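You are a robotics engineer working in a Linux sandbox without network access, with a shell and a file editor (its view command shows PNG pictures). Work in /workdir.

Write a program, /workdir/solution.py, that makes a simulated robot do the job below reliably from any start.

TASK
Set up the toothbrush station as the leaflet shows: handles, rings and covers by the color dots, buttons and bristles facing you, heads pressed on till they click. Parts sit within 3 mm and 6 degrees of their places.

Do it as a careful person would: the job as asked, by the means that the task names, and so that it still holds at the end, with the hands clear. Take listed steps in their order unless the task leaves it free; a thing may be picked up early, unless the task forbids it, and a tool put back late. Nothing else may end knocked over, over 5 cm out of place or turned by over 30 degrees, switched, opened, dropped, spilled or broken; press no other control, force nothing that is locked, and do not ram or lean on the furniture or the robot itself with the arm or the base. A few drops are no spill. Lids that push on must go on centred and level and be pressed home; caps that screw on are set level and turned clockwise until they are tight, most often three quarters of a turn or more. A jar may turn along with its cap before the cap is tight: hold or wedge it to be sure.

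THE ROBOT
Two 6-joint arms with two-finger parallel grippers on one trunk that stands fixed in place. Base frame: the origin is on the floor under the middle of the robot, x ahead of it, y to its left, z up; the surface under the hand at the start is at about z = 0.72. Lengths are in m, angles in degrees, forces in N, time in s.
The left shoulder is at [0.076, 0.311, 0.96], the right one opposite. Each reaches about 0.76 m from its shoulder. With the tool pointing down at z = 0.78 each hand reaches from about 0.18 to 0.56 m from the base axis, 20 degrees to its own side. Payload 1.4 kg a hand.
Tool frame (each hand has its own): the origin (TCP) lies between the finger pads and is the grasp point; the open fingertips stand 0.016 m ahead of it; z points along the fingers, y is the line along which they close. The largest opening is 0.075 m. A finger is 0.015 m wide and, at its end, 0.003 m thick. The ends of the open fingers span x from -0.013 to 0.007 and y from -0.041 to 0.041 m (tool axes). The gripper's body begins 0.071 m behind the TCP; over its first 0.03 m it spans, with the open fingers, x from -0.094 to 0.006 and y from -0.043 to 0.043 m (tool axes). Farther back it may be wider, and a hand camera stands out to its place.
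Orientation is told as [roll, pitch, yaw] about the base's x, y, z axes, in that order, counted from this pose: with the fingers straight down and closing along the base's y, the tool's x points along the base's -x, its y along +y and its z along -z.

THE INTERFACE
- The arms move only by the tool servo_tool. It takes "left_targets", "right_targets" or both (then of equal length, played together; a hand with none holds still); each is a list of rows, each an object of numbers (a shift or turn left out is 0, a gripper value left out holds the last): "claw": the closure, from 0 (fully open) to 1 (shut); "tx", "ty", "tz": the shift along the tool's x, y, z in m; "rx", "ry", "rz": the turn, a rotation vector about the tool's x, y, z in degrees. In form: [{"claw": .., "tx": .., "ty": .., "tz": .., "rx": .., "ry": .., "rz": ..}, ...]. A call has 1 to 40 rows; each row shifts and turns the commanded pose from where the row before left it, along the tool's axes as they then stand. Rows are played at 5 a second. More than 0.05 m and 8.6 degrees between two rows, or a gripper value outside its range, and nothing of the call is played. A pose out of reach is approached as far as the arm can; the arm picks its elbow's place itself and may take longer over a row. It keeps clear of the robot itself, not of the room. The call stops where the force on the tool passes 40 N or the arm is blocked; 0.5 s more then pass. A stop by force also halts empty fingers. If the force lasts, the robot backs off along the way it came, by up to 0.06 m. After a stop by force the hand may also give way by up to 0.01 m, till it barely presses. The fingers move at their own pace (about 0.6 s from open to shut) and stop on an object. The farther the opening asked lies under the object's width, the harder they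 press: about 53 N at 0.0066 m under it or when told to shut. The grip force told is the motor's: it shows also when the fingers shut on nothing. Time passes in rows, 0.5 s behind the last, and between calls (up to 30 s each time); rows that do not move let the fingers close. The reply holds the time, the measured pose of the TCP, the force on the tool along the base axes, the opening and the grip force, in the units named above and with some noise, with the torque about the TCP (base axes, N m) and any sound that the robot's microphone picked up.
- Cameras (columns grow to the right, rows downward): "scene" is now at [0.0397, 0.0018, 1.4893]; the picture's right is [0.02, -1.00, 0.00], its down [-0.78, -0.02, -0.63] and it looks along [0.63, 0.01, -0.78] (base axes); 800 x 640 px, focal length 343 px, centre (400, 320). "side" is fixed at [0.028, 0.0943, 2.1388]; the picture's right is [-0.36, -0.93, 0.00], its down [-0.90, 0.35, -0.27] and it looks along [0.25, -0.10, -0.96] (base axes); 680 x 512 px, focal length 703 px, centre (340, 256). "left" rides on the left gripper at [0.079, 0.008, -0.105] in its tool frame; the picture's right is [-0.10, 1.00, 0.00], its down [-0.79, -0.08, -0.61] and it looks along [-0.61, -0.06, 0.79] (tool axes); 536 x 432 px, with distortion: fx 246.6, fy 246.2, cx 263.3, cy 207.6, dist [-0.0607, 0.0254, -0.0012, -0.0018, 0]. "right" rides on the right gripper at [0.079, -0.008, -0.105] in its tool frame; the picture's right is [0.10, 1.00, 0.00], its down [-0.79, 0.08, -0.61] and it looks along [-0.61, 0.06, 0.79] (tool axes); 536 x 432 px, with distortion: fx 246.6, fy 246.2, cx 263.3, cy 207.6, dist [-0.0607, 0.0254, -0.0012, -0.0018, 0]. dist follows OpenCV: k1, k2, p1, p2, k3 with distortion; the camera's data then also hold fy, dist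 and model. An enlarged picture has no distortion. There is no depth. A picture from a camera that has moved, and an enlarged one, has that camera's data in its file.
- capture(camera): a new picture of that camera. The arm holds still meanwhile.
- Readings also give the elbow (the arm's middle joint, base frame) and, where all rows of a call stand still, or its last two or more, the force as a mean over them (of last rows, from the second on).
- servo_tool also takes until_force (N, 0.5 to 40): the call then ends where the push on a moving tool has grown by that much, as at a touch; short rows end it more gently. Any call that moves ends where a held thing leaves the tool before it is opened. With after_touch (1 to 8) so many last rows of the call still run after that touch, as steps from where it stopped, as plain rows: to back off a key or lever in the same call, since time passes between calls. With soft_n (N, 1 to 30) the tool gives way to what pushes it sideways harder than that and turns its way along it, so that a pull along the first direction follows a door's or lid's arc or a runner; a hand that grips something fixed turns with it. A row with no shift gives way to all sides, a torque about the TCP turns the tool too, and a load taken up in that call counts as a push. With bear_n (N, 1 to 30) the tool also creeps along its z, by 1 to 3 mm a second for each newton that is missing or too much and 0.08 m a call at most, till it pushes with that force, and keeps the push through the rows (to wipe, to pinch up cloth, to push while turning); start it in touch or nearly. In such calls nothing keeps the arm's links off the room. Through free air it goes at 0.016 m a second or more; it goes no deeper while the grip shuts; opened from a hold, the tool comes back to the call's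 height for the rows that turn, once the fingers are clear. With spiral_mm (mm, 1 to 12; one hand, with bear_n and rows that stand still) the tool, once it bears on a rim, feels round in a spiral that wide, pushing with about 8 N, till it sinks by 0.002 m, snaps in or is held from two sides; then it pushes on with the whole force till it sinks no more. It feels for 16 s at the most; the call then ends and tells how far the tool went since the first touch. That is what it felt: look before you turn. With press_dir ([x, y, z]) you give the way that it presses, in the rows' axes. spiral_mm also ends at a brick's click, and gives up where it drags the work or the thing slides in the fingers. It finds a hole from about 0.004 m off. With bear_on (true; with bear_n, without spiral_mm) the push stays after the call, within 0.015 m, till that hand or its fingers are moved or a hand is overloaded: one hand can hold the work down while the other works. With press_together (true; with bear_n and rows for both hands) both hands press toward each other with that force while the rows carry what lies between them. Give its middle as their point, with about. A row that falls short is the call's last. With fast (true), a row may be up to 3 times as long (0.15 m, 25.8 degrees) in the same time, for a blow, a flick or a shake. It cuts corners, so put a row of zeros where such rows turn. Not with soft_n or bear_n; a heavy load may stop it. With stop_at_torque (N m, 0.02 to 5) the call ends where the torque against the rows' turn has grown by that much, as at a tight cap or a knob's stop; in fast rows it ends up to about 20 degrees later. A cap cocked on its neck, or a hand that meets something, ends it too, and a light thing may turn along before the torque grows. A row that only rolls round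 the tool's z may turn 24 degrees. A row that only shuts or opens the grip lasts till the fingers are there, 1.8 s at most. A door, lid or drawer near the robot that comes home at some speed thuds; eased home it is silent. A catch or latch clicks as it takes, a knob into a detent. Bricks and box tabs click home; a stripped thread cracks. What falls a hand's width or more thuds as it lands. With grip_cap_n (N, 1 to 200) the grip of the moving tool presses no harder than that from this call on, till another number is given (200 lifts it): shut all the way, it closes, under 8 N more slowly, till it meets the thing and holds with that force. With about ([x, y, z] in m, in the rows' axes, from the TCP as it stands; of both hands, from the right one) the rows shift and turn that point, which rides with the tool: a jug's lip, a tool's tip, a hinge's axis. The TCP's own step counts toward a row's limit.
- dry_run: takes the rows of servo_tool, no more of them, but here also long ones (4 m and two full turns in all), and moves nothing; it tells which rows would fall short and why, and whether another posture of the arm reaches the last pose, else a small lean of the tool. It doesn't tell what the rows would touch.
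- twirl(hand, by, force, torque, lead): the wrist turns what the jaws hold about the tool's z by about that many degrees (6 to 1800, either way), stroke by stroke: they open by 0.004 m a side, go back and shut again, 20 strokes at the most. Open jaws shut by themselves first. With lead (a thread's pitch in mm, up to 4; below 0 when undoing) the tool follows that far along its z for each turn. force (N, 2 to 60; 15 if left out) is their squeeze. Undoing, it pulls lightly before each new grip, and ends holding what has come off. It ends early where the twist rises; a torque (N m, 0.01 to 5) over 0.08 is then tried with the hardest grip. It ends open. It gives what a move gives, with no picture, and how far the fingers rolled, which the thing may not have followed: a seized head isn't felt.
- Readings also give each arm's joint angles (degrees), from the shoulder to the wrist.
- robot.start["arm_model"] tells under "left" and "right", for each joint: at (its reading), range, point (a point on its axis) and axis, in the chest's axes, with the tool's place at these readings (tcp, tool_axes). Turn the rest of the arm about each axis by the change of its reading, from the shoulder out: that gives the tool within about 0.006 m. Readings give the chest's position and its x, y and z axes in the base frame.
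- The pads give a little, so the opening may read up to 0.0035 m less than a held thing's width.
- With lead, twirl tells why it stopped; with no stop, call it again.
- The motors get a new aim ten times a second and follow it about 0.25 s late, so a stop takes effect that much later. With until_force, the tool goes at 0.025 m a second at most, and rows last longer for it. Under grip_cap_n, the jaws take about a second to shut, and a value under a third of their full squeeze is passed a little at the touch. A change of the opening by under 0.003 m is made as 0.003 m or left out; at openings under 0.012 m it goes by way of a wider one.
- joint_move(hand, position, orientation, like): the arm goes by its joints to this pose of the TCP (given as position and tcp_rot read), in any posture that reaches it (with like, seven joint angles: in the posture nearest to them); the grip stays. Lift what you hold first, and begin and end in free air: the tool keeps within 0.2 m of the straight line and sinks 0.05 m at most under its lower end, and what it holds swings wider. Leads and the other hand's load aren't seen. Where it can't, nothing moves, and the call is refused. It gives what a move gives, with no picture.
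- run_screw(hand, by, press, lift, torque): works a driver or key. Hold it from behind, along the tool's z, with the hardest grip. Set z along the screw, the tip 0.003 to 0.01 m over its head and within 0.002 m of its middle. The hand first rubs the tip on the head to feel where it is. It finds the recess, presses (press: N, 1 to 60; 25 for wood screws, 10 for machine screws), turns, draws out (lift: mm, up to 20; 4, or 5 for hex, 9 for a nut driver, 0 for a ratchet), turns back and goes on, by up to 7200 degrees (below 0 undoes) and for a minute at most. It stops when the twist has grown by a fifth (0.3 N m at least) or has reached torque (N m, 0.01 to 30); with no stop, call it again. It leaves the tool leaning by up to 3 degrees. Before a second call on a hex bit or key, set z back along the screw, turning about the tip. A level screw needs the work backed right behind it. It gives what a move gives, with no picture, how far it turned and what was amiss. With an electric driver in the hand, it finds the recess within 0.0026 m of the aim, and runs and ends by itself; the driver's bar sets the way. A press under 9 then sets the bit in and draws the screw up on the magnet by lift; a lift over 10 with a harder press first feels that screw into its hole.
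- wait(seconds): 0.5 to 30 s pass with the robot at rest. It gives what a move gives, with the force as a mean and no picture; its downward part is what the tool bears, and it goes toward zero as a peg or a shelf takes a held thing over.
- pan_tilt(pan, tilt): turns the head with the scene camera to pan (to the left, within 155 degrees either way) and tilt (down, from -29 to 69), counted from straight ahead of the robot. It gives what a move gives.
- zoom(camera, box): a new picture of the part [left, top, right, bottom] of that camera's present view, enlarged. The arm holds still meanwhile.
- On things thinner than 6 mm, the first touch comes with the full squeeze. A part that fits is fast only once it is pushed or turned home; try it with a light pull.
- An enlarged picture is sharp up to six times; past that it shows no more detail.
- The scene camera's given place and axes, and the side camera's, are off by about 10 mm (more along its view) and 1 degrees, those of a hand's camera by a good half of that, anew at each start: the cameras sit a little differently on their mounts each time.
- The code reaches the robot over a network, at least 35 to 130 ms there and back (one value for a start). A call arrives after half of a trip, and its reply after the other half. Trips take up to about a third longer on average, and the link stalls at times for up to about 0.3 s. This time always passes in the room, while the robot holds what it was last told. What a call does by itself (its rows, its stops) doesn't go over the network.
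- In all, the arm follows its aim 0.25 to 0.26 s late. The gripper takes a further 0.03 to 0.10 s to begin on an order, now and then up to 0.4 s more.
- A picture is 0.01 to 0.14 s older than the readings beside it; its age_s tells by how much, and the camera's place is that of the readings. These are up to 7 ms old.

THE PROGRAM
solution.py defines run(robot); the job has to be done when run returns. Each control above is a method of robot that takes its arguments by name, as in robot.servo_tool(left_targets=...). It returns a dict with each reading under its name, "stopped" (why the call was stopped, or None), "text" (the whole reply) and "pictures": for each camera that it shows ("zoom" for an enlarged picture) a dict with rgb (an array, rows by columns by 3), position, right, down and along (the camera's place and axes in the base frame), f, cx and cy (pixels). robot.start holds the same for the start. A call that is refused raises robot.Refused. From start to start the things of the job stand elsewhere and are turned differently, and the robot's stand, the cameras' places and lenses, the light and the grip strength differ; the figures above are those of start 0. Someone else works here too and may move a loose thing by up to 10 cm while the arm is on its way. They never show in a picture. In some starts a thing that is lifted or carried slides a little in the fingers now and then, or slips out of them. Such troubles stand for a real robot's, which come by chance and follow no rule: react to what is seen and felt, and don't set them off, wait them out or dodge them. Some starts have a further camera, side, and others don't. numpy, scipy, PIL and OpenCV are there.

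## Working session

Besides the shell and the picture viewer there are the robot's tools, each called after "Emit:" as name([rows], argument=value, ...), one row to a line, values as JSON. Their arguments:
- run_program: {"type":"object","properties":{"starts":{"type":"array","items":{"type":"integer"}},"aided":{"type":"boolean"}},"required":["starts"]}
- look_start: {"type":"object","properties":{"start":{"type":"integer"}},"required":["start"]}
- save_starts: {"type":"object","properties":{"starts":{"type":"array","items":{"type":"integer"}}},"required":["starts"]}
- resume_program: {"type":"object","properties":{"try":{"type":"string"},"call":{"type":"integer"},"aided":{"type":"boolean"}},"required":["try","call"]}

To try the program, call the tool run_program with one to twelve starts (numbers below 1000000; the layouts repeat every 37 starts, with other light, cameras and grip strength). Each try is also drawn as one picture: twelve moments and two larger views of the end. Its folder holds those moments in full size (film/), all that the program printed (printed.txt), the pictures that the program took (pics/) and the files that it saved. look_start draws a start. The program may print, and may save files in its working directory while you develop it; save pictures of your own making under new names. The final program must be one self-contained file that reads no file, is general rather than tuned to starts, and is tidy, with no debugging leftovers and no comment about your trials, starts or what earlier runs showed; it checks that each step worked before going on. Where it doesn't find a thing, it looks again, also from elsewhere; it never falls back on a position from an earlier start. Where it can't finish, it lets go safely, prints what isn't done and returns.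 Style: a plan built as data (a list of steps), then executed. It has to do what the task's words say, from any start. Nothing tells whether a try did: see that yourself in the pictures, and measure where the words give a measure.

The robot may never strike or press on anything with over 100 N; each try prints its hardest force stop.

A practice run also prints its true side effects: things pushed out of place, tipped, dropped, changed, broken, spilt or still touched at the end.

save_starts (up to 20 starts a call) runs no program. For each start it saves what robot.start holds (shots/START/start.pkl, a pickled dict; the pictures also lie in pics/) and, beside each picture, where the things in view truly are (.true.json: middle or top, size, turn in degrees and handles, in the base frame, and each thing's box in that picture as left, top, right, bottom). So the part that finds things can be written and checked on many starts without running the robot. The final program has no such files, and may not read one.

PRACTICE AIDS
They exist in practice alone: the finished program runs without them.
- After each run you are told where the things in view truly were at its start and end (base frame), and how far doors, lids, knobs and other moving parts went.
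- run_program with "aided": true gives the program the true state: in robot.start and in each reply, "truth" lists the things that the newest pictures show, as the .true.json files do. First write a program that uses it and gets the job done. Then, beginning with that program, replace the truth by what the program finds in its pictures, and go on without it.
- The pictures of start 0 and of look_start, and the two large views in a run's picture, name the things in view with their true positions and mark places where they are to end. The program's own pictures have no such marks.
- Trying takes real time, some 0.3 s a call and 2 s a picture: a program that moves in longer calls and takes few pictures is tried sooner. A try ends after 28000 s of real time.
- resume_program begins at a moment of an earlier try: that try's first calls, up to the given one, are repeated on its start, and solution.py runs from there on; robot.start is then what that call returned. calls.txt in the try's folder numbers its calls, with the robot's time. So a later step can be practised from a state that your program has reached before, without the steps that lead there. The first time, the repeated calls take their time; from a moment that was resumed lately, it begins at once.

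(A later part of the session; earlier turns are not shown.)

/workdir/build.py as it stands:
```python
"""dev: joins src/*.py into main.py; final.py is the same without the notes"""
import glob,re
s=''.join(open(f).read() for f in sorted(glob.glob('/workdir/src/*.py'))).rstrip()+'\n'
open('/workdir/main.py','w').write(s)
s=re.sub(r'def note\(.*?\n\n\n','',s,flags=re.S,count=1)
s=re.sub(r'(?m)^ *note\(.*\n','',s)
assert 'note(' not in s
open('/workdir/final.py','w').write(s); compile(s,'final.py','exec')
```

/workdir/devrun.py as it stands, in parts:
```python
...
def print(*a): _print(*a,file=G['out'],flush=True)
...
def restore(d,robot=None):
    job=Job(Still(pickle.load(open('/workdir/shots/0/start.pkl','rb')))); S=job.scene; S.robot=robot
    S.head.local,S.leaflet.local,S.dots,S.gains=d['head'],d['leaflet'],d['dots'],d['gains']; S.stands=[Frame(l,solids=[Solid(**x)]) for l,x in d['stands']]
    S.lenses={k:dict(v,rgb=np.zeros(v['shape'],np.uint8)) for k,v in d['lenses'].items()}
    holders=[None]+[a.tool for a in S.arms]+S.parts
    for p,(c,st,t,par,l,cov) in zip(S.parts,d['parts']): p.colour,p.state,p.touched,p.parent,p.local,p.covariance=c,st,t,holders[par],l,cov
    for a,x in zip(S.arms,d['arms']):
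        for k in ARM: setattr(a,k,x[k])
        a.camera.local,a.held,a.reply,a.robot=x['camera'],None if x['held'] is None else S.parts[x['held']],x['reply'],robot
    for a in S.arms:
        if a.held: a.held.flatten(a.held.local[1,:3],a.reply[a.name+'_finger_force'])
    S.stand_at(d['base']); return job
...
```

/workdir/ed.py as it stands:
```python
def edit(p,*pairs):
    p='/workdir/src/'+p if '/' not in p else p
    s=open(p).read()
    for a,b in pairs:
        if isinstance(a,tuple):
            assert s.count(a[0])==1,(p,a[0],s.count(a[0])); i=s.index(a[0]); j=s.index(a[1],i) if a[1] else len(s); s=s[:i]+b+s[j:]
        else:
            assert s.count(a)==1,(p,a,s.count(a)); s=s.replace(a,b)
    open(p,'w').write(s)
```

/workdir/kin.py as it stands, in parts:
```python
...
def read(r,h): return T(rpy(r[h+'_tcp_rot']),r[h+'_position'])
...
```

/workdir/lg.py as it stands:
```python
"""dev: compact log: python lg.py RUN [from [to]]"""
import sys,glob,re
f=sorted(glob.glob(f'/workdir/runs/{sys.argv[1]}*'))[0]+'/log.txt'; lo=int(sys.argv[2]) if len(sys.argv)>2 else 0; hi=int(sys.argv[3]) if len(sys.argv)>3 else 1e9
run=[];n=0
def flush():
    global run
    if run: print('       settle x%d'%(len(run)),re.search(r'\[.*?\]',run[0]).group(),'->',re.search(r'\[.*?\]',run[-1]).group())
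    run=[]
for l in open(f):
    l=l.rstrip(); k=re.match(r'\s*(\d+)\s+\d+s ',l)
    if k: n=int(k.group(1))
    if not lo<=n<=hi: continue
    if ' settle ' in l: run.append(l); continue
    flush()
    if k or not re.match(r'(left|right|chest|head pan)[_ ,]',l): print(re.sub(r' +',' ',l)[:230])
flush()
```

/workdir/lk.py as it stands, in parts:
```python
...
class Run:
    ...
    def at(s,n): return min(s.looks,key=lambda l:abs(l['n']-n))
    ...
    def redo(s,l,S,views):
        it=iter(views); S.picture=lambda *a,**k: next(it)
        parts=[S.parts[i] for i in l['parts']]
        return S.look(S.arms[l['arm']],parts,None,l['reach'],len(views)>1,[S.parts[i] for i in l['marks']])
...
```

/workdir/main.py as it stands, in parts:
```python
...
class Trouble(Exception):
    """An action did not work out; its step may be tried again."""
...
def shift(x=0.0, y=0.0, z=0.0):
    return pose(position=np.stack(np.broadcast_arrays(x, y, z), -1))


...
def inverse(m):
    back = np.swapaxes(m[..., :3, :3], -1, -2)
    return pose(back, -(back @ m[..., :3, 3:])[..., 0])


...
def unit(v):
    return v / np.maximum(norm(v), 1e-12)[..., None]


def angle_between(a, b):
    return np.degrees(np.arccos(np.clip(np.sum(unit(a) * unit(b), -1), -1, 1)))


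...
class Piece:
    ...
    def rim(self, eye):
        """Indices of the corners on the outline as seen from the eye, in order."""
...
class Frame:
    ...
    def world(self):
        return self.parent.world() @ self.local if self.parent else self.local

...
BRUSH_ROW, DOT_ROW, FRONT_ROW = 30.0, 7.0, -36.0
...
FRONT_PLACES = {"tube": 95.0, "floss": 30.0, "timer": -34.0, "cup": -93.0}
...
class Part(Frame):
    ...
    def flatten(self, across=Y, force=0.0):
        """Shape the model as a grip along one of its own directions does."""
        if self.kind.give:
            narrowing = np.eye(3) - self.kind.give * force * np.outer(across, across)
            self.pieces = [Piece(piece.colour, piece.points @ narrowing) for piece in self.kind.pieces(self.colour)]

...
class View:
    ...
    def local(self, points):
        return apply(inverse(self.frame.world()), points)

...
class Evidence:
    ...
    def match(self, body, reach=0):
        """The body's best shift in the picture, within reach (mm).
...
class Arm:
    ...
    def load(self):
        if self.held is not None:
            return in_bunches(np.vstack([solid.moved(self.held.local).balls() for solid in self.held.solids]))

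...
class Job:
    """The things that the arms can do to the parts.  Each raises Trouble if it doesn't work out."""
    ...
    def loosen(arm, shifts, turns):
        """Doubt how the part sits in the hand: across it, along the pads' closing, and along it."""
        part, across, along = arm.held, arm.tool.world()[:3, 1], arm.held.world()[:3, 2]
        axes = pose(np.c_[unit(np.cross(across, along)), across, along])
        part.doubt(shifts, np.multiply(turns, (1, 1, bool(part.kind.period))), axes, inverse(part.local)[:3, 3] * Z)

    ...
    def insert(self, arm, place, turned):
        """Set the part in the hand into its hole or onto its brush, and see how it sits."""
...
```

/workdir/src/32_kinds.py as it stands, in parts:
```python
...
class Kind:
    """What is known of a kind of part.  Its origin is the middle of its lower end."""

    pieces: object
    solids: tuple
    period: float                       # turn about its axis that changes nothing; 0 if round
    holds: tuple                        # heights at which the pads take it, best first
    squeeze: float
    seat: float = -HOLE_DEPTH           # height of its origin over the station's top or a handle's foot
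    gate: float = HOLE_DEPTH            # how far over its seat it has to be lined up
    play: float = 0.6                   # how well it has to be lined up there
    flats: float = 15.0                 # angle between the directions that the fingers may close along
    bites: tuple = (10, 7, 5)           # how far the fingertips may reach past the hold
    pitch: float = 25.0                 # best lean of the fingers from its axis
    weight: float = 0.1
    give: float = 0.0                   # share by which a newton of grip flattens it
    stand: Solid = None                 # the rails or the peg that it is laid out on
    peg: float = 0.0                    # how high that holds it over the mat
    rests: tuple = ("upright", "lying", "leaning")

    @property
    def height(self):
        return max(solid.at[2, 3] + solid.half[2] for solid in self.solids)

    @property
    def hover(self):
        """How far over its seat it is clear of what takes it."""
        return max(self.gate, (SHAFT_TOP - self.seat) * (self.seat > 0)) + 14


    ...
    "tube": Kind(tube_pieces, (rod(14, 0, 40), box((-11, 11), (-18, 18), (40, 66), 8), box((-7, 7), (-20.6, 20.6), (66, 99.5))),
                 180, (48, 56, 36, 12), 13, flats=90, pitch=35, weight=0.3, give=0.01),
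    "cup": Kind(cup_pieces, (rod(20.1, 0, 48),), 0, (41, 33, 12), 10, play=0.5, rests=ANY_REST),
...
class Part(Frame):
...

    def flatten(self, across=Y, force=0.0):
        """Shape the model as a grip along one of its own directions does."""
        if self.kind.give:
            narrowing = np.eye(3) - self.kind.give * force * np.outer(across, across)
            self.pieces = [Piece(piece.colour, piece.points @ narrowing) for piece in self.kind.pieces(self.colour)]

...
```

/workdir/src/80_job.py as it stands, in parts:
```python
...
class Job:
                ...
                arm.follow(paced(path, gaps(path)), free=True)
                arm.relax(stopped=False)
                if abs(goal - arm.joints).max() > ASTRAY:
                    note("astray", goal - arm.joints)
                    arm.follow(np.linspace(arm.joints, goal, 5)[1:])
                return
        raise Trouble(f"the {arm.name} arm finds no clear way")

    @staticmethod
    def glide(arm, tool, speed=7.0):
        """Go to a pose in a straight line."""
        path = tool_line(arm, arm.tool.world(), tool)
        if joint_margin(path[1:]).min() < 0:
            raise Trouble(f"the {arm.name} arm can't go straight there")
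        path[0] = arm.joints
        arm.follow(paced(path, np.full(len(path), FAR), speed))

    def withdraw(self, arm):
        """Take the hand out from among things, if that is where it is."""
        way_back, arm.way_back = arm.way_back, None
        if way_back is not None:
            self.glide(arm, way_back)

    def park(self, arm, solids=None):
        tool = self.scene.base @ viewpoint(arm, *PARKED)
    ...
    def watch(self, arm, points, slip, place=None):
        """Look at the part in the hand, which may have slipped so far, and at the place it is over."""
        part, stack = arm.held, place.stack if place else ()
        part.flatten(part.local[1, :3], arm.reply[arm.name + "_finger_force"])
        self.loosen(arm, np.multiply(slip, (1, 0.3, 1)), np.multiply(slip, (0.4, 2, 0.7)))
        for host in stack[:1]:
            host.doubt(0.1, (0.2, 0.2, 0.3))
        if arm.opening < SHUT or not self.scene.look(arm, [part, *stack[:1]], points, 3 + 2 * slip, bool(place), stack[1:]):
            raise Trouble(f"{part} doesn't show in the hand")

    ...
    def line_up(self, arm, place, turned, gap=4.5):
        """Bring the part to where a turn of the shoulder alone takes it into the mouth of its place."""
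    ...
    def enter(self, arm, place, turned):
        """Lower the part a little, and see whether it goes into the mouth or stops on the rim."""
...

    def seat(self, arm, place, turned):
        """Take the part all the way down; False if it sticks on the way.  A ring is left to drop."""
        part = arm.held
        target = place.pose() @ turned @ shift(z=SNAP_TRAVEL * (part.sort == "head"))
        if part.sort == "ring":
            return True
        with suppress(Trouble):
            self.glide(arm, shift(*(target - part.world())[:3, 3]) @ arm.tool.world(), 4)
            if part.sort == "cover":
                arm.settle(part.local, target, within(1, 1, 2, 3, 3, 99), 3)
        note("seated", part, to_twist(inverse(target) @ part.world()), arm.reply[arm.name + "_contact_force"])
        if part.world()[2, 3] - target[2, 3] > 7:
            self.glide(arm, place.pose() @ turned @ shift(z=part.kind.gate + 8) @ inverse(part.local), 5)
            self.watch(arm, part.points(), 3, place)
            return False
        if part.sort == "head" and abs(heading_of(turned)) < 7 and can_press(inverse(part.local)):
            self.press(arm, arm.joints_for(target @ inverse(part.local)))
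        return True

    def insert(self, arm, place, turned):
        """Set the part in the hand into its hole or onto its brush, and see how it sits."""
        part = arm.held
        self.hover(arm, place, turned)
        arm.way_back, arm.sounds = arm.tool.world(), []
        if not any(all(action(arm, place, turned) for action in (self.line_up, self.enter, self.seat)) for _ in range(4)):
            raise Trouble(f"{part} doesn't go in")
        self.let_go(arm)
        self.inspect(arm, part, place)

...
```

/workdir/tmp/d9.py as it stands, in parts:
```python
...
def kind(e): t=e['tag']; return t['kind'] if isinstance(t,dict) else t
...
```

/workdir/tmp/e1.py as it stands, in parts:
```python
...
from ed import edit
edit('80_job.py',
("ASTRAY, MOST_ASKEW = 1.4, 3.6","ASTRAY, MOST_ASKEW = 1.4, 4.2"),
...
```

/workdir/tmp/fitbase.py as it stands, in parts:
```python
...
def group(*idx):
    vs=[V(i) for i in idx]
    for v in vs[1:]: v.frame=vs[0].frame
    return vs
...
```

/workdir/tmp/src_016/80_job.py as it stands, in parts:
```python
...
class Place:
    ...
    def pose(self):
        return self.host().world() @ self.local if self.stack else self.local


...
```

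```bash
cd /workdir && g(){ echo "== $1"; python lg.py $1 $2 $3 | grep -E "lined|lowered|seated|TROUBLE|placed|GRASP|gripped" | cut -c1-110 | sed 's/ [0-9]*s / /'; }; g 026_start50 860 1215; g 026_start19 920 1100; g 026_start18 570 705; g 026_start18 1010 1110; sed -n '/def sink/,/def pushing/p' src/50_arm.py
```

```text
== 026_start50
 864 placed floss [-0.6 -0.3 -0.5 1.5 -0.6 180.0]
 866 GRASP tube left cost 5.4 pitch 30 side 180 z 51 open 55 cpu 64
 881 gripped tube 32.4 10.0
 895 lined up tube [-1.8 1.7 5.3 0.1 0.3 -0.7]
 900 lowered tube [-1.1 1.0 2.6 -0.2 -0.1 -0.7]
 906 lined up tube [-1.0 0.4 2.9 -0.1 -0.1 0.3]
 911 lowered tube [-1.0 0.4 2.7 -0.2 -0.1 0.4]
 916 lined up tube [-0.9 0.7 3.0 -0.2 -0.1 -0.3]
 921 lowered tube [-1.2 0.8 2.6 -0.3 -0.2 -0.2]
 925 lined up tube [-1.0 1.0 2.9 -0.0 -0.0 -0.0]
 930 lowered tube [-1.4 1.0 2.4 -0.1 -0.2 -0.0]
 930 TROUBLE the tube doesn't go in
 947 lined up tube [-1.2 1.5 4.1 0.0 -0.2 -0.4]
 952 lowered tube [-0.7 1.0 2.5 -0.2 -0.3 -0.4]
 959 lined up tube [-0.7 1.0 2.8 -0.0 -0.1 -0.1]
 964 lowered tube [-0.9 1.1 2.7 -0.1 -0.1 -0.0]
 972 lined up tube [-0.9 0.7 3.0 -0.2 0.0 -0.3]
 977 lowered tube [-1.0 0.7 2.8 -0.2 0.1 -0.2]
 985 lined up tube [-1.3 0.9 3.0 0.0 0.2 0.7]
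 990 lowered tube [-1.4 0.8 2.8 -0.0 0.1 0.7]
 990 TROUBLE the tube doesn't go in
1009 GRASP tube left cost 2.5 pitch 40 side 180 z 50 open 55 cpu 71
1020 gripped tube 32.9 10.0
1037 lined up tube [-1.8 1.5 5.6 -0.2 0.5 0.6]
1042 lowered tube [-0.9 0.4 1.8 -0.4 0.0 0.8]
1050 lined up tube [-0.8 0.7 2.2 -0.1 -0.1 0.6]
1055 lowered tube [-1.0 0.8 1.9 -0.1 -0.1 0.6]
1076 lined up tube [-1.0 0.8 2.5 -0.0 -0.1 0.0]
1081 lowered tube [-1.3 0.9 2.1 -0.1 -0.1 0.1]
1085 lined up tube [-0.9 1.1 3.1 -0.2 -0.3 0.0]
1090 lowered tube [-1.1 0.9 2.0 -0.4 -0.5 0.1]
1090 TROUBLE the tube doesn't go in
1107 lined up tube [-1.9 2.3 6.6 0.3 0.1 0.1]
1112 lowered tube [-1.8 1.7 2.2 -0.0 -0.3 0.0]
1116 lined up tube [-0.9 0.7 2.9 0.0 -0.3 0.0]
1121 lowered tube [-0.9 0.6 2.1 -0.0 -0.6 0.1]
1137 lined up tube [-0.8 0.6 2.1 0.1 -0.3 -0.1]
1142 lowered tube [-1.1 0.7 1.9 0.1 -0.3 -0.2]
1150 lined up tube [-0.7 0.8 2.4 0.1 0.0 0.7]
1155 lowered tube [-0.9 0.8 1.8 0.1 -0.2 0.9]
1155 TROUBLE the tube doesn't go in
1174 GRASP tube left cost 2.5 pitch 40 side 180 z 50 open 55 cpu 79
1184 gripped tube 32.9 12.0
1195 lined up tube [-1.0 1.5 4.3 0.3 -0.3 -0.2]
1198 lowered tube [2.6 -0.8 -2.4 -0.4 -2.0 -0.1]
1199 seated tube [-0.1 -0.2 0.6 -0.5 -2.1 -0.0] [-0.3, 1.0, -1.6]
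1205 placed tube [ 1.9 -0.5 -0.3 3.5 0.0 -179.7]
1207 GRASP cup right cost 3.6 pitch 40 side 60 z 43 open 54 cpu 81
== 026_start19
 921 gripped tube 32.7 11.2
 942 lined up tube [-2.0 2.0 5.3 -0.2 0.6 -0.6]
 947 lowered tube [-2.3 1.4 3.0 -0.6 0.3 -0.8]
 955 lined up tube [-1.5 1.8 3.8 -0.4 -0.1 -0.6]
 960 lowered tube [-2.1 1.6 2.9 -0.7 -0.5 -0.6]
 974 lined up tube [-1.7 0.9 3.0 -0.4 -0.0 -0.6]
 979 lowered tube [-2.1 0.9 2.8 -0.6 0.1 -0.6]
 986 lined up tube [-0.8 1.2 3.2 -0.1 0.1 0.3]
 991 lowered tube [-1.3 1.2 2.9 -0.3 0.2 0.3]
 991 TROUBLE the tube doesn't go in
1002 lined up tube [-1.6 0.9 4.1 -0.1 0.1 0.0]
1007 lowered tube [-1.7 0.6 2.9 -0.4 0.1 -0.1]
1016 lined up tube [-1.8 1.7 3.9 -0.2 0.0 -0.4]
1021 lowered tube [-2.0 1.4 2.8 -0.5 -0.2 -0.5]
1030 lined up tube [-1.4 0.9 2.9 -0.4 -0.1 -0.7]
1035 lowered tube [-2.0 1.0 2.7 -0.5 -0.1 -0.8]
1039 lined up tube [-1.1 1.3 2.9 -0.2 -0.2 -0.1]
1044 lowered tube [-1.5 1.3 2.7 -0.3 -0.2 -0.1]
1044 TROUBLE the tube doesn't go in
1062 GRASP tube left cost 3.3 pitch 30 side 180 z 51 open 55 cpu 73
1073 gripped tube 32.4 10.5
1088 lined up tube [-1.8 1.7 4.9 -0.2 0.3 -0.0]
1091 lowered tube [1.4 -0.7 -2.4 -0.8 -1.0 -0.1]
1092 seated tube [-0.0 -0.4 0.9 -0.9 -1.1 -0.1] [-0.9, 0.5, -0.5]
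1098 placed tube [ 0.5 0.1 0.8 2.7 -0.3 -178.3]
1100 GRASP cup right cost 4.5 pitch 40 side 15 z 43 open 54 cpu 76
== 026_start18
 578 lined up green head [1.0 -0.3 5.9 1.1 -1.5 -0.2]
 583 lowered green head [1.6 -1.1 1.6 1.2 -0.9 0.1]
 598 lined up green head [0.4 -0.9 5.2 0.4 0.2 0.1]
 603 lowered green head [0.6 -1.0 1.5 0.8 0.7 0.1]
 613 lined up green head [0.4 -0.1 1.8 0.7 0.2 -0.9]
 618 lowered green head [1.0 -0.3 1.0 0.7 0.1 -0.7]
 631 lined up green head [0.3 0.0 2.2 0.5 -0.2 -0.2]
 636 lowered green head [1.3 -0.3 1.1 0.5 -0.1 -0.2]
 636 TROUBLE the green head doesn't go in
 647 lined up green head [0.2 -0.4 3.8 0.3 -0.1 -0.4]
 652 lowered green head [0.1 -0.6 1.4 0.6 0.2 -0.3]
 667 lined up green head [0.0 -0.6 2.2 0.6 0.2 -0.2]
 672 lowered green head [0.7 -1.0 1.4 0.6 0.2 -0.3]
 682 lined up green head [0.6 -0.1 2.0 0.8 0.2 -0.3]
 687 lowered green head [1.2 -0.5 1.4 0.7 0.2 -0.4]
 692 lined up green head [-0.1 -0.0 2.2 0.5 0.2 -0.3]
 697 lowered green head [0.5 -0.4 1.9 0.4 0.1 -0.3]
 697 TROUBLE the green head doesn't go in
== 026_start18
1023 lined up floss [1.4 -1.7 4.8 -0.0 0.0 0.7]
1028 lowered floss [0.2 0.0 -0.2 0.4 0.6 0.7]
1039 lined up floss [1.2 -1.1 3.6 -0.4 0.0 1.2]
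1044 lowered floss [0.0 0.3 -0.3 -0.1 0.4 1.1]
1051 lined up floss [1.0 -1.4 4.0 0.5 0.4 -1.0]
1056 lowered floss [0.1 -0.0 -0.1 0.8 0.8 -1.0]
1073 lined up floss [1.3 -1.1 3.8 -0.1 0.0 -0.0]
1078 lowered floss [-0.3 0.2 -0.5 0.2 1.6 -0.1]
1078 TROUBLE the floss doesn't go in
1096 lined up floss [1.9 -2.0 6.2 0.3 -0.3 -0.2]
1101 lowered floss [0.3 0.0 0.1 1.0 0.4 0.0]
    def sink(self, local, level):
        """Lower a frame on the tool to a level by the shoulder alone, which keeps it on a known arc."""
        for extra in (0.1, 0.4, 0.7):
            missing = (self.tool.world() @ local)[2, 3] - level
            if missing > 1.2:
                change = extra - missing / np.radians(self.levers(self.joints, local[:3, 3])[1])
                self.follow(self.joints + np.outer(np.linspace(0, change, 4)[1:], np.eye(6)[1]))

    def pushing(self, joints, local, force):
```

```bash
cd /workdir && cat src/50_arm.py
```

```text
# ---------------------------------------------------------------- one arm

ROW_SHIFT, ROW_TURN, ROWS_PER_CALL = 48.0, 8.2, 40
LEVERS = np.radians([430, 450, 380, 260, 200, 110])     # mm at the hand for a degree of each joint
STIFFNESS = np.radians([80, 80, 80, 10, 10, 10]) * 1000     # N mm per degree

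HIDDEN_GIVE = 0.1       # what a joint yields beyond its reading, as a share of its command's lead

# Friction holds a joint still while its command lies within a band, in degrees.  The band widens
# and sags with the lever of the hand's weight about the joint.
HAND_WEIGHT_AT = np.array([-30, 0, -100])
FRICTION = np.array([0.47, 0.0, 0.78, 0.82, 0.88, 0.76])
FRICTION_PER_LEVER = np.array([0, 3.25, 1.3, 4.3, 4.3, 4.3]) / 1000
SAG_PER_LEVER = np.array([0, 0.5, 0.6, 0.4, 0.4, 0.4]) / 1000

# A one-row pulse of its command moves a joint by a share of what lies somewhat beyond that band.
PULSE_EXTRA = np.array([0.06, 0.12, 0.15, 0.24, 0.3, 0.29])
PULSE_SHARE = np.array([0.44, 0.75, 0.63, 0.46, 0.48, 0.53])
PULSE_SCATTER = np.array([0.16, 0.35, 0.25, 0.11, 0.08, 0.06])

# What the readings leave out: the base's shift and turn, lasting and passing joint offsets.
ERROR_SIZES = np.array([14, 14, 14, 0.8, 0.8, 1.2] + [0.6, 0.6, 0.6, 3, 3, 3] + [0.25, 0.25, 0.25, 0.5, 0.5, 0.4])
PASSING = slice(12, 18)


def camera_pose(picture):
    axes = np.c_[picture["right"], picture["down"], picture["along"]]
    left, _, right = np.linalg.svd(axes)
    return pose(left @ right, 1000 * np.asarray(picture["position"]))


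def tool_reading(reply, name):
    roll, pitch, yaw = reply[name + "_tcp_rot"]
    place = shift(*1000 * np.asarray(reply[name + "_position"]))
    return place @ turn(Z, yaw) @ turn(Y, pitch) @ turn(X, roll) @ FINGERS_DOWN


def span(a, b):
    """Roughly how far the hand travels between two postures."""
    return norm((a - b) * LEVERS)


class Arm:
    """Where an arm truly is, as far as pictures have shown, and how to make it go elsewhere."""

    def __init__(self, robot, name):
        self.robot, self.name, self.side = robot, name, SIDES[name]
        self.base = np.eye(4)
        self.error, self.covariance = np.zeros(len(ERROR_SIZES)), np.diag(ERROR_SIZES ** 2)
        self.lag, self.pulse_lag = np.zeros((2, 6)), np.array([-PULSE_EXTRA, PULSE_EXTRA])
        self.links = [Frame(pieces=pieces) for pieces in link_pieces()]
        self.tool = self.links[-1]
        self.fingers = [Frame(parent=self.tool, pieces=finger_pieces(side)) for side in (1, -1)]
        self.link_bunches = {link: in_bunches(balls) for link, balls in link_balls(self.side).items()}
        self.finger_bunches = [in_bunches(finger_balls(side)) for side in (1, -1)]
        self.held, self.way_back, self.sounds = None, None, []
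        self.command = tool_reading(robot.start, name)
        self.joints = solve_joints(self.side, self.command)
        self.absorb(robot.start)
        self.lens = robot.capture(camera=name)["pictures"][name]
        self.camera = Frame(inverse(self.reading) @ camera_pose(self.lens), self.tool)

    def links_at(self, joints, error=None):
        error = self.error if error is None else error
        base = from_twist(error[:6]) @ self.base
        return [base @ link for link in link_poses(self.side, joints + error[6:12] + error[PASSING])]

    def tool_at(self, joints, error=None):
        return self.links_at(joints, error)[-1]

    def joints_for(self, tool):
        base = from_twist(self.error[:6]) @ self.base
        return solve_joints(self.side, inverse(base) @ tool) - self.error[6:12] - self.error[PASSING]

    def error_slope(self):
        back = inverse(self.tool_at(self.joints))
        return np.array([to_twist(back @ self.tool_at(self.joints, self.error + step)) * 100
                         for step in np.eye(len(self.error)) / 100]).T

    def refresh(self):
        for frame, link in zip(self.links, self.links_at(self.joints)):
            frame.local = link
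        for finger, side in zip(self.fingers, (1, -1)):
            finger.local = shift(y=side * self.opening / 2)
        slope = self.error_slope()
        self.tool.covariance = slope @ self.covariance @ slope.T

    def absorb(self, reply):
        """Take in new readings; the farther the arm went, the less its passing errors are known."""
        self.reply = reply
        self.sounds.append(reply.get("heard") or "")
        self.reading = tool_reading(reply, self.name)
        self.opening = 1000 * reply[self.name + "_grip_width"]
        before, self.joints = self.joints, solve_joints(self.side, self.reading)
        kept = np.ones(len(self.error))
        kept[PASSING] = np.exp(-0.01 - span(before, self.joints) / 500)
        self.error = self.error * kept
        self.covariance = self.covariance * np.outer(kept, kept) + np.diag((1 - kept ** 2) * ERROR_SIZES ** 2)
        self.refresh()

    def learn(self):
        """Take what a fit has found out about the tool's pose into the arm's errors."""
        slope = self.error_slope()
        before = slope @ self.covariance @ slope.T
        gain = self.covariance @ slope.T @ np.linalg.inv(before)
        for _ in range(3):
            self.error = self.error + gain @ to_twist(inverse(self.tool_at(self.joints)) @ self.tool.local)
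        self.covariance = self.covariance - gain @ (before - self.tool.covariance) @ gain.T
        self.refresh()

    def rows_to(self, targets):
        rows, last = [], self.command
        for target in targets:
            step = to_twist(inverse(last) @ target)
            count = int(max(norm(step[:3]) / ROW_SHIFT, norm(step[3:]) / ROW_TURN)) + 1
            stops = [between(last, target, share) for share in np.linspace(0, 1, count + 1)]
            for start, end in zip(stops, stops[1:]):
                values = to_twist(inverse(start) @ end) / (1000, 1000, 1000, 1, 1, 1)
                rows.append((dict(zip(("tx", "ty", "tz", "rx", "ry", "rz"), values.tolist())), end))
            last = target
        return rows

    def play(self, commands, opening=None, **options):
        """Send a list of joint commands, one for each row."""
        rows = self.rows_to(link_poses(self.side, commands)[-1])
        if opening is not None:
            rows[0][0]["claw"] = float(np.clip(1 - opening / WIDEST, 0, 1))
        calls = -(-len(rows) // ROWS_PER_CALL)
        for indices in np.array_split(np.arange(len(rows)), calls):
            try:
                reply = self.robot.servo_tool(**{self.name + "_targets": [rows[i][0] for i in indices]}, **options)
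                self.command = rows[indices[-1]][1]
                self.absorb(reply)
                reasons = [reply["stopped"]] + [reply[key] for key in reply if "out of reach" in key]
            except self.robot.Refused as refusal:
                reasons = [f"refused, {refusal}"]
            if any(reasons):
                self.relax()
                raise Trouble(f"the {self.name} arm stopped: {next(filter(None, reasons))}")

    def relax(self, stopped=True):
        """Command the arm to be where it is.  A stop has done nearly that, should this be refused."""
        here = self.reading
        if stopped:
            self.command = here
        position, orientation, like = (self.reply[f"{self.name}_{key}"] for key in ("position", "tcp_rot", "joint angles"))
        with suppress(self.robot.Refused):
            self.absorb(self.robot.joint_move(hand=self.name, position=position, orientation=orientation, like=like))
            self.command = here

    def commanded(self):
        return solve_joints(self.side, self.command)

    def levers(self, joints, point):
        """How far a point of the tool rises for a radian of each joint."""
        tools = link_poses(self.side, joints[..., None, :] + np.eye(7, 6) / 100)[-1]
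        heights = apply(tools, point)[..., 2]
        return np.degrees(heights[..., :6] - heights[..., 6:]) * 100

    def band(self, joints):
        """The least and the greatest lead of their commands at which the joints stand still."""
        levers = self.levers(joints, HAND_WEIGHT_AT)
        middle, half = SAG_PER_LEVER * levers, FRICTION + FRICTION_PER_LEVER * abs(levers)
        if self.held is not None:
            centre = apply(self.held.local, Z * self.held.kind.height / 2)
            middle += self.held.kind.weight * self.levers(joints, centre) / STIFFNESS
        return np.array([middle - half + self.lag[0], middle + half + self.lag[1]])

    def neutral(self, joints):
        return joints + self.band(joints).mean(0)

    def rest(self):
        self.play([self.neutral(self.joints)] * 2)

    def grip(self, opening, **options):
        self.play([self.commanded()], opening, **options)

    def follow(self, path, free=False):
        """Go through postures, one a row, leading each joint by as much as it trails.

        How much that is, is learned from the moves that end in free air.
        """
        steps = np.diff(np.vstack([self.joints, path]), axis=0)
        forward, band = (1 + np.tanh(steps / 0.04)) / 2, self.band(path)
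        leading = path + band[0] * (1 - forward) + band[1] * forward
        commands = np.vstack([leading, leading[-1], self.neutral(path[-1])])
        self.play(np.where(steps.any(0), commands, self.commanded()))
        note("data", "follow", self, steps[-4:], leading[-1], path[-1], free)
        sure = free & (abs(steps[-4:].sum(0)) > 1.2)
        for way, moved in enumerate((steps[-1] < -0.1, steps[-1] > 0.1)):
            self.lag[way] += 0.15 * (sure & moved) * np.clip(path[-1] - self.joints, -0.4, 0.4)

    def nudge(self, change):
        """Move some joints by up to a degree, by a pulse of their command."""
        before, chosen, ways = self.joints, change != 0, ((change > 0).astype(int), np.arange(6))
        pulse = before + (self.band(before) + self.pulse_lag)[ways] + change / PULSE_SHARE
        after = self.neutral(before + change)
        self.play(np.where(chosen, [pulse, after, after], self.commanded()))
        note("data", "nudge", self, before, pulse, change)
        self.pulse_lag[ways] += chosen * np.clip(0.35 * (before + change - self.joints) / PULSE_SHARE, -0.25, 0.25)
        self.pulse_lag = np.clip(self.pulse_lag, -1.5, 1.5)

    def motions(self, local):
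        """The twist of a frame on the tool, in its own axes, for a degree of each joint."""
        back = inverse(self.tool_at(self.joints) @ local)
        return np.array([to_twist(back @ moved @ local) * 100 for moved in self.tool_at(self.joints + np.eye(6) / 100)]).T

    def settle(self, local, goal, weights, rounds=6):
        """Bring a frame on the tool to a goal, by nudging the joints that spoil least.

        The weights (6x6) turn the frame's offset from the goal into errors that may be up to 1.
        Returns how many nudges it took.
        """
        for done in range(rounds):
            errors = weights @ to_twist(inverse(goal) @ self.tool.world() @ local)
            slope, options = weights @ self.motions(local), []
            for chosen in product((0, 1), repeat=6):
                columns = slope * chosen
                change = -np.linalg.solve(columns.T @ columns + 0.2 * np.eye(6), columns.T @ errors)
                left = np.r_[errors + slope @ change, 0.4 * change, (columns * PULSE_SCATTER).ravel()]
                options.append((left @ left + 0.03 * sum(chosen), change))
            expected, change = min(options, key=lambda option: option[0])
            note("settle", errors, change)
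            if errors @ errors < max(1, 1.25 * expected):
                return done
            self.nudge(change / max(1, abs(change).max()))
        return rounds

    def sink(self, local, level):
        """Lower a frame on the tool to a level by the shoulder alone, which keeps it on a known arc."""
        for extra in (0.1, 0.4, 0.7):
            missing = (self.tool.world() @ local)[2, 3] - level
            if missing > 1.2:
                change = extra - missing / np.radians(self.levers(self.joints, local[:3, 3])[1])
                self.follow(self.joints + np.outer(np.linspace(0, change, 4)[1:], np.eye(6)[1]))

    def pushing(self, joints, local, force):
        """The command that makes a frame on the tool, in a posture, push along its own -z with a force."""
        lead = -(1 + HIDDEN_GIVE) * force * np.degrees(self.motions(local)[2]) / STIFFNESS
        low, high = self.band(joints)
        return joints + (low + high) / 2 + (high - low) / 2 * np.tanh(2 * lead) + lead

    def load(self):
        if self.held is not None:
            return in_bunches(np.vstack([solid.moved(self.held.local).balls() for solid in self.held.solids]))

    def gaps(self, joints, solids, opening=None, load=None):
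        """How near the arm, and what it carries (bunches in the tool's frame), come to the solids."""
        links = self.links_at(np.nan_to_num(joints))
        half = np.asarray(self.opening if opening is None else opening) / 2
        placed = [(links[link], bunches) for link, bunches in self.link_bunches.items()]
        placed += [(links[-1] @ shift(y=side * half), bunches) for side, bunches in zip((1, -1), self.finger_bunches)]
        if load is not None:
            placed.append((links[-1], load))
        return clearance(placed, solids)

    def sight(self, tools, solids):
        """How near the solids come to the camera's line of sight to the fingers, for poses of the tool."""
        eye = self.camera.local[:3, 3]
        return clearance([(tools, in_bunches(ball_row(0.2 * eye, 0.85 * eye, 6)))], solids)

    def trunk(self):
        """The robot's own body, as this arm has to keep clear of it."""
        solids = [box((-300, 162), (-424, 424), (500, 853), slack=-5), box((-300, 30), (-70, 70), (850, 1600))]
        solids += [rod(62, 850, 1000).moved(shift(62, 300 * side)) for side in (1, -1)]
        return [solid.moved(from_twist(self.error[:6]) @ self.base) for solid in solids]

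    def solids(self):
        """The arm as an obstacle for the other one."""
        boxes = [(link, *np.c_[piece.points.min(0), piece.points.max(0)])
                 for link in self.links for piece in link.pieces]
        boxes += [(self.tool, (-70, 8), (-60, 60), (-62, 16)), (self.tool, (66, 110), (-28, 28), (-142, -98))]
        return [box(xs, ys, zs, slack=-8).moved(link.world()) for link, xs, ys, zs in boxes]
```

```bash
cd /workdir && grep -n "def tube_pieces" -A12 src/30_shapes.py; cat > tmp/rim.py <<'EOF'
import sys,re,os; sys.path.insert(0,'/workdir')
from lk import *
import main as m
m.note=lambda *a:0
out={}
for d in sorted(sum([glob.glob(f'/workdir/runs/{p}*') for p in sys.argv[1:]],[])):
    if not os.path.exists(d+'/looks.pkl'): continue
    L=pickle.load(open(d+'/looks.pkl','rb')); txt=open(d+'/log.txt').read().split('\n'); hd=0
    for i,t in enumerate(txt):
        k=re.match(r' *(\d+) +\d+s put .* (-?[\d.]+)$',t)
        if k: hd=float(k.group(2))
        k=re.match(r' *(\d+) +\d+s lowered (.*?) \[(.*)\]',t)
        if not k: continue
        n=int(k.group(1)); v=np.array(k.group(3).split(),float); l=min(L,key=lambda l:abs(l['n']-n)); st=l['state']; a=st['arms'][l['arm']]
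        loc=st['parts'][a['held']][4]; eye=(inverse(loc)@a['camera'])[:3,3]; u=-unit(eye*(1,1,0))[:2]
        out.setdefault(k.group(2).split()[-1],[]).append((d[-11:],n,v[:2]@u,v[:2]@(-u[1],u[0]),v[2],angle_between(eye,Z),a['reply'][('left','right')[l['arm']]+'_finger_force'],a['opening']))
pickle.dump(out,open('/workdir/tmp/rim.pkl','wb'))
for s,rows in out.items():
    A=np.array([r[2:] for r in rows]); ok=A[:,2]<(-.5 if s=='ring' else -2.2)
    print(s,'in',ok.sum(),'along,across %s +- %s'%(A[ok,:2].mean(0).round(2).tolist(),A[ok,:2].std(0).round(2).tolist()),'| stop',(~ok).sum(),'along,across,z %s +- %s'%(A[~ok,:3].mean(0).round(2).tolist(),A[~ok,:3].std(0).round(2).tolist()) if (~ok).any() else '','eye %.0f'%A[:,3].mean())
last=None
for r in out['tube']:
    if r[0]!=last or r[4]<0: print(r[0],r[1],np.round(r[2:],1))
    last=r[0]
EOF
python tmp/rim.py 018 019 024 026
```

```text
52:def tube_pieces(_):
53-    waist, crimp = circle(1, 62) * (8.4, 17, 1), corners((-0.4, 0.4), (-20.6, 20.6), (99.5,))
54-    return [lathe("orange", (0, 13.2), (0.8, 14), (24, 14)),
55-            Piece("white", np.vstack([circle(13.5, 24), waist])), Piece("white", np.vstack([waist, crimp]))]
56-
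57-
58-def floss_pieces(_):
59-    section = (-7.85, 7.85), (-19.7, 19.7)
60-    lid = np.vstack([corners(*section, (37.6, 45)), corners((-7.6, 7.6), (-16.4, 16.4), (49.8,))])
61-    return [block("purple", *section, (0, 36.6)), block("white", *section, (36.6, 37.6)), Piece("purple", lid)]
62-
63-
64-def timer_pieces(_):
handle in 90 along,across [-0.54, -0.02] +- [0.46, 0.48] | stop 22 along,across,z [-0.56, 0.03, -1.96] +- [0.36, 0.46, 0.17] eye 73
ring in 101 along,across [-0.16, -0.0] +- [0.66, 0.25] | stop 6 along,across,z [0.53, 0.05, 0.42] +- [0.3, 0.31, 0.69] eye 55
head in 90 along,across [-0.73, -0.01] +- [0.31, 0.34] | stop 18 along,across,z [0.7, -0.35, 0.58] +- [0.78, 0.36, 1.41] eye 47
cover in 100 along,across [-0.33, 0.05] +- [0.41, 0.33] | stop 5 along,across,z [-0.37, -0.02, -1.8] +- [0.37, 0.32, 0.22] eye 61
floss in 22 along,across [-0.03, -0.11] +- [0.82, 0.5] | stop 27 along,across,z [-0.12, -0.13, -0.6] +- [0.76, 0.45, 1.1] eye 50
tube in 23 along,across [-0.85, -0.21] +- [0.78, 1.03] | stop 36 along,across,z [0.31, -4.97, 1.33] +- [2.38, 14.01, 1.82] eye 56
cup in 20 along,across [-0.17, 0.07] +- [0.34, 0.44] | stop 8 along,across,z [-0.32, 0.18, -1.61] +- [0.66, 0.35, 0.42] eye 68
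timer in 20 along,across [-0.84, 0.27] +- [0.77, 0.4] | stop 8 along,across,z [-0.85, 0.22, -2.01] +- [0.93, 0.41, 0.28] eye 58
/018_start1 1033 [ 0.2 -0.4 -1.8 37.4 10.1 21. ]
/018_start2 760 [-0.2 -0.4 -1.6 35.8 12.3 18.9]
/018_start3 756 [ 0.1 -0.4 -2.9 44.3  9.7 21.3]
/018_start4 1006 [-1.8  1.5 -3.3 52.1  9.  32.2]
/018_start4 1055 [ 0.2 -0.3 -4.  52.  11.1 32.8]
/018_start5 863 [ -2.3 -17.9   0.9  76.6  12.9  18.3]
/018_start5 1053 [-11.2 -81.   -2.1  79.1  11.4  18.1]
/018_start6 735 [-0.4 -0.  -1.5 49.6 11.6 31.7]
/018_start7 852 [ 0.   0.2 -1.9 41.4 11.9 20.8]
019_start11 818 [-0.6  1.1 -2.7 42.9  8.6 21.5]
019_start11 857 [-0.8 -1.4 -3.4 77.3 10.3 19.9]
019_start37 827 [-0.8  0.9 -2.3 48.4  8.  32.4]
019_start38 955 [-1.5 -1.  -3.  35.9 11.6 19.4]
/019_start9 854 [-0.5  0.8 -3.3 49.   9.3 32.5]
024_start10 961 [-0.6 -0.8 -3.1 75.6 12.5 21.3]
024_start10 1009 [-0.4 -1.5 -3.5 76.6 11.2 19.5]
024_start12 838 [-0.5  0.5 -3.  48.6  9.9 33.1]
024_start13 918 [-1.6  0.8 -2.6 50.7  9.3 32.4]
024_start14 938 [-0.7  0.4 -3.2 51.3 10.5 32.1]
/024_start5 888 [-0.3 -1.8 -2.7 55.9 11.1 20.2]
/024_start8 902 [-1.1 -1.  -2.3 50.9  9.7 32.2]
026_start15 1007 [-0.4 -1.3 -2.1 73.2 12.4 21.4]
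026_start15 1010 [-0.3 -1.8 -4.8 73.3 12.6 21.4]
026_start16 1028 [-0.4 -0.6 -2.2 77.9  9.9 21.2]
026_start16 1031 [ 0.  -1.1 -4.8 77.5  8.8 21.2]
026_start16 1075 [-0.5 -0.7 -1.9 79.8 10.9 19.7]
026_start16 1078 [-0.5 -1.2 -4.3 79.6 10.8 19.7]
026_start17 871 [-0.4  0.9 -2.4 49.8  8.4 21.3]
026_start18 1152 [-0.6 -1.  -2.7 39.8 11.6 20. ]
026_start19 902 [-2.9  0.6 -3.3 52.5 10.8 32.4]
026_start19 1091 [-1.5  0.5 -2.4 52.1  9.7 32.4]
026_start50 900 [ 1.2 -0.9  2.6 47.3  9.8 32.4]
026_start50 1198 [-2.6  0.7 -2.4 57.2 11.2 32.9]
```

```bash
cd /workdir && cat > tmp/gv.py <<'EOF'
import sys,dataclasses; sys.path.insert(0,'/workdir')
from lk import *
import main as m
m.note=lambda *a:0
for name,n in [('026_start50',900),('026_start50',1042),('026_start50',1198),('026_start19',902),('026_start19',947),('026_start19',1091),('024_start13',918),('024_start12',838),('024_start14',938),('019_start9',854),('026_start17',871),('026_start18',1152),('024_start5',888),('019_start38',955)]:
    R=Run(name); l=R.at(n); row=[]
    for sq in (0,.05,.08,.11,.14):
        job,S,views=R.load(l); arm=S.arms[l['arm']]; p=arm.held
        p.flatten(p.local[1,:3],sq*100); Job.loosen(arm,(3,1,3),(1,1,1))
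        s=R.redo(l,S,views); eye=(inverse(p.local)@arm.camera.local)[:3,3]; u=-unit(p.world()[:3,:3]@eye*(1,1,0))[:2]; v=p.world()[:3,3]-(FRONT_ROW,FRONT_PLACES['tube'],0)
        row.append('%.2f: %.2f a%.1f z%.1f'%(sq,s,v[:2]@u,v[2]))
    print(name[4:],n,'%.0f F%.0f'%(arm.opening,arm.reply[arm.name+'_finger_force']),' | '.join(row))
EOF
python tmp/gv.py; python lk.py 026_start50 4 390 900 1198
```

```text
start50 900 32 F10 0.00: 0.91 a13.6 z-7.0 | 0.05: 0.81 a6.3 z-1.8 | 0.08: 0.97 a2.9 z0.6 | 0.11: 0.97 a0.6 z3.4 | 0.14: 0.91 a-1.7 z6.0
start50 1042 33 F11 0.00: 0.83 a14.4 z-5.4 | 0.05: 0.85 a7.3 z-1.5 | 0.08: 0.99 a3.1 z-0.1 | 0.11: 0.99 a0.6 z2.0 | 0.14: 0.92 a-1.9 z3.8
start50 1198 33 F11 0.00: 0.84 a11.3 z-9.4 | 0.05: 0.93 a4.4 z-5.1 | 0.08: 0.98 a0.2 z-3.3 | 0.11: 0.79 a-4.0 z-1.5 | 0.14: 0.73 a-8.1 z0.3
start19 902 32 F11 0.00: 0.88 a11.4 z-11.2 | 0.05: 0.76 a3.9 z-6.6 | 0.08: 0.76 a-0.1 z-4.5 | 0.11: 0.65 a-3.9 z-2.4 | 0.14: 0.55 a-6.9 z-0.7
start19 947 33 F11 0.00: 0.48 a3.0 z2.5 | 0.05: 0.79 a9.0 z-2.8 | 0.08: 0.79 a4.5 z0.9 | 0.11: 0.90 a2.3 z3.1 | 0.14: 0.89 a-0.3 z5.5
start19 1091 32 F10 0.00: 0.63 a9.8 z-8.1 | 0.05: 0.74 a3.4 z-5.1 | 0.08: 0.94 a-0.3 z-3.2 | 0.11: 0.73 a-3.1 z-1.4 | 0.14: 0.62 a-7.1 z0.6
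start13 918 32 F9 0.00: 0.90 a11.1 z-10.1 | 0.05: 0.79 a3.4 z-5.4 | 0.08: 0.91 a-0.6 z-3.1 | 0.11: 0.75 a-3.8 z-0.9 | 0.14: 0.66 a-7.4 z0.8
start12 838 33 F10 0.00: 0.63 a-0.9 z-3.6 | 0.05: 0.64 a-0.8 z-3.2 | 0.08: 0.84 a-0.6 z-3.0 | 0.11: 0.84 a-0.9 z-3.1 | 0.14: 0.73 a-0.8 z-3.0
start14 938 32 F10 0.00: 0.60 a0.6 z-4.1 | 0.05: 0.70 a0.2 z-2.9 | 0.08: 0.84 a-0.3 z-3.0 | 0.11: 0.84 a-1.4 z-3.5 | 0.14: 0.70 a-1.1 z-3.3
start9 854 32 F9 0.00: 0.59 a1.3 z-5.0 | 0.05: 0.70 a0.3 z-3.0 | 0.08: 0.90 a-0.6 z-3.3 | 0.11: 0.76 a-1.5 z-2.3 | 0.14: 0.68 a-2.1 z-3.8
start17 871 21 F8 0.00: 0.61 a0.4 z-1.6 | 0.05: 0.72 a0.2 z-1.9 | 0.08: 0.83 a0.4 z-2.2 | 0.11: 0.71 a-0.6 z-2.6 | 0.14: 0.67 a-0.8 z-2.5
start18 1152 20 F12 0.00: 0.71 a0.1 z-1.5 | 0.05: 0.82 a-0.5 z-2.2 | 0.08: 0.86 a-0.5 z-2.3 | 0.11: 0.87 a-0.5 z-2.6 | 0.14: 0.74 a-0.5 z-2.7
start5 888 20 F11 0.00: 0.58 a-0.1 z-2.4 | 0.05: 0.67 a-0.4 z-2.5 | 0.08: 0.78 a-0.3 z-2.6 | 0.11: 0.83 a-0.2 z-2.7 | 0.14: 0.74 a-0.3 z-2.8
start38 955 19 F12 0.00: 0.52 a0.3 z-3.5 | 0.05: 0.69 a3.2 z-7.4 | 0.08: 0.80 a-0.1 z-3.9 | 0.11: 0.56 a-1.8 z-2.2 | 0.14: 0.53 a-3.2 z-1.2
900 the tube share 0.94 [-0.1 -0.1  0.  -0.1 -0.1  0. ]
1198 the tube share 0.79 [ 1.2 -0.1  0.4 -0.  -1.   0.1]
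```

View /workdir/tmp/a.png

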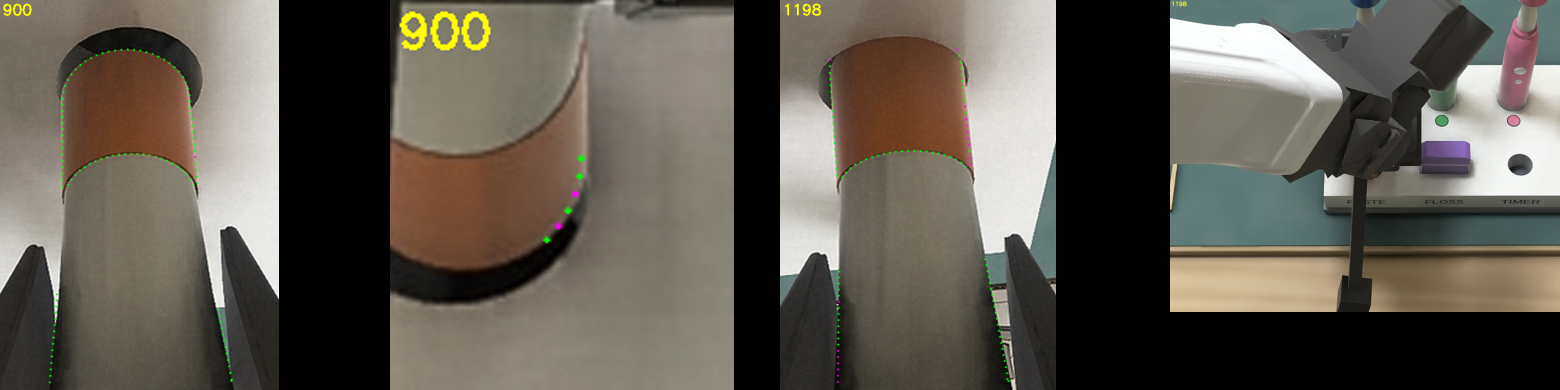

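```bash
cd /workdir && cat > tmp/e4.py <<'EOF'
import sys; sys.path.insert(0,'/workdir')
from ed import edit
edit('32_kinds.py',
("    give: float = 0.0                   # share by which a newton of grip flattens it","    give: float = 0.0                   # share by which that squeeze flattens it"),
("give=0.01)","give=0.078)"),
(("    def flatten(self, across=Y, force=0.0):","            self.pieces = [Piece"),'''    def flatten(self, across=(0, 0, 0)):
        """Shape the model as a grip along one of its own directions does; without one, as it is when free."""
        if self.kind.give:
            narrowing = np.eye(3) - self.kind.give * np.outer(across, across)
'''))
edit('80_job.py',
("""        part.flatten(part.local[1, :3], arm.reply[arm.name + "_finger_force"])""","""        part.flatten(part.local[1, :3])"""),
("""        if not any(all(action(arm, place, turned) for action in (self.line_up, self.enter, self.seat)) for _ in range(4)):
            raise Trouble(f"{part} doesn't go in")
""","""        for failed in range(5):
            aim = turned @ shift(*self.random.uniform(-1, 1, 2) * part.kind.play * (failed > 1))
            if self.line_up(arm, place, aim):
                if not self.enter(arm, place, aim):
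                    turned = self.allow_for_rim(arm, place, turned)
                elif self.seat(arm, place, turned):
                    break
        else:
            raise Trouble(f"{part} doesn't go in")
"""),
('''    def seat(self, arm, place, turned):''','''    @staticmethod
    def allow_for_rim(arm, place, turned):
        """A part that rests on the rim but seems to be over it is misjudged along the line of sight: aim off by that."""
        back = inverse(place.pose() @ turned @ shift(z=arm.held.kind.gate))
        foot, eye = (back @ arm.held.world())[:3, 3], (back @ arm.camera.world())[:3, 3]
        sight = unit(eye - foot)
        return turned @ shift(*sight * sight[2] / (sight[2] ** 2 + 0.05) * foot[2] * (0 < foot[2] < 4))

    def seat(self, arm, place, turned):'''))
s=open('/workdir/devrun.py').read().replace("a.held.flatten(a.held.local[1,:3],a.reply[a.name+'_finger_force'])","a.held.flatten(a.held.local[1,:3])"); open('/workdir/devrun.py','w').write(s)
EOF
python tmp/e4.py && python build.py && cat > tmp/rv.py <<'EOF'
import sys,glob,re,numpy as np
T={}
for d in sorted(sum([glob.glob(f'/workdir/runs/{p}*') for p in sys.argv[1:]],[])):
    try: L=open(d+'/log.txt').read().split('TWIST')[0].split('\n')
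    except OSError: continue
    F=[l for l in L if l.startswith('FINAL')]
    if not F: continue
    tr={}
    for x in F[0][6:].split('; '):
        p=x.split(); tr[{'case':'floss','tube':'tube','cup':'cup','timer':'timer'}.get(p[1],p[0]+' '+p[1])]=(int(p[3][1:]),int(p[4][1:]))
    rv={};pl={}
    for l in L:
        k=re.match(r' *\d+ +\d+s (review|placed) (.*?) ([\d.]+ )?\[(.*)\]',l)
        if k: (rv if k.group(1)=='review' else pl)[k.group(2)]=np.array(k.group(4).split(),float)
    for n,v in rv.items():
        if n in tr and n in pl: T.setdefault(n.split()[-1],[]).append((tr[n][1],np.hypot(*v[3:5]),np.hypot(*pl[n][3:5]),(tr[n][0]+90)%180-90,(v[5]+90)%180-90,(pl[n][5]+90)%180-90))
for s,A in T.items():
    A=np.array(A); print(s,len(A),'true tilt',np.bincount(A[:,0].astype(int)).tolist(),'review tilt err sd %.1f max %.1f'%(np.sqrt(((A[:,1]-A[:,0])**2).mean()),abs(A[:,1]-A[:,0]).max()))
    if s in('tube',): print(' true/review/placed',' '.join('%.0f/%.1f/%.1f'%tuple(a[3:]) for a in A))
    if s in('handle','floss'): print(' yaw true sd %.1f max %.0f; review err sd %.1f'%(A[:,3].std(),abs(A[:,3]).max(),(A[:,4]-A[:,3]).std()))
    if s=='cover': print(' true/review/placed',' '.join('%.0f/%.1f/%.1f'%tuple(a[:3]) for a in A if max(a[:3])>2))
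EOF
python tmp/rv.py 018 019 024 026
```

```text
tube 22 true tilt [22] review tilt err sd 1.0 max 2.7
 true/review/placed -4/-0.2/0.2 4/0.1/-0.1 5/1.6/1.7 13/0.4/0.3 -3/-3.2/-2.8 -7/1.6/0.8 -5/-1.5/-1.3 0/0.1/0.0 -4/1.1/1.1 1/0.7/0.5 -1/-2.9/-2.9 0/1.8/0.4 2/1.5/1.1 -1/0.0/-1.2 -1/-0.5/-0.4 0/-0.2/0.6 1/0.3/0.2 2/-0.4/-0.4 -2/1.8/1.8 4/1.1/-1.8 2/0.8/1.7 1/-1.3/0.3
cup 23 true tilt [23] review tilt err sd 0.3 max 0.6
floss 23 true tilt [23] review tilt err sd 2.3 max 4.9
 yaw true sd 0.5 max 1; review err sd 0.7
timer 23 true tilt [23] review tilt err sd 1.3 max 2.0
cover 92 true tilt [85, 3, 3, 0, 0, 0, 0, 0, 0, 0, 0, 0, 0, 0, 0, 0, 0, 0, 0, 0, 0, 0, 0, 0, 0, 0, 0, 0, 0, 0, 0, 0, 0, 0, 0, 0, 0, 0, 0, 0, 0, 0, 0, 0, 0, 0, 0, 0, 0, 0, 0, 0, 0, 0, 0, 0, 0, 0, 0, 0, 0, 0, 0, 0, 0, 0, 0, 0, 0, 0, 0, 0, 0, 0, 0, 0, 0, 0, 0, 0, 0, 0, 0, 0, 0, 0, 0, 0, 0, 0, 1] review tilt err sd 9.1 max 87.1
 true/review/placed 90/2.9/0.2 2/1.2/3.5
handle 64 true tilt [64] review tilt err sd 0.3 max 0.6
 yaw true sd 1.3 max 3; review err sd 0.6
```

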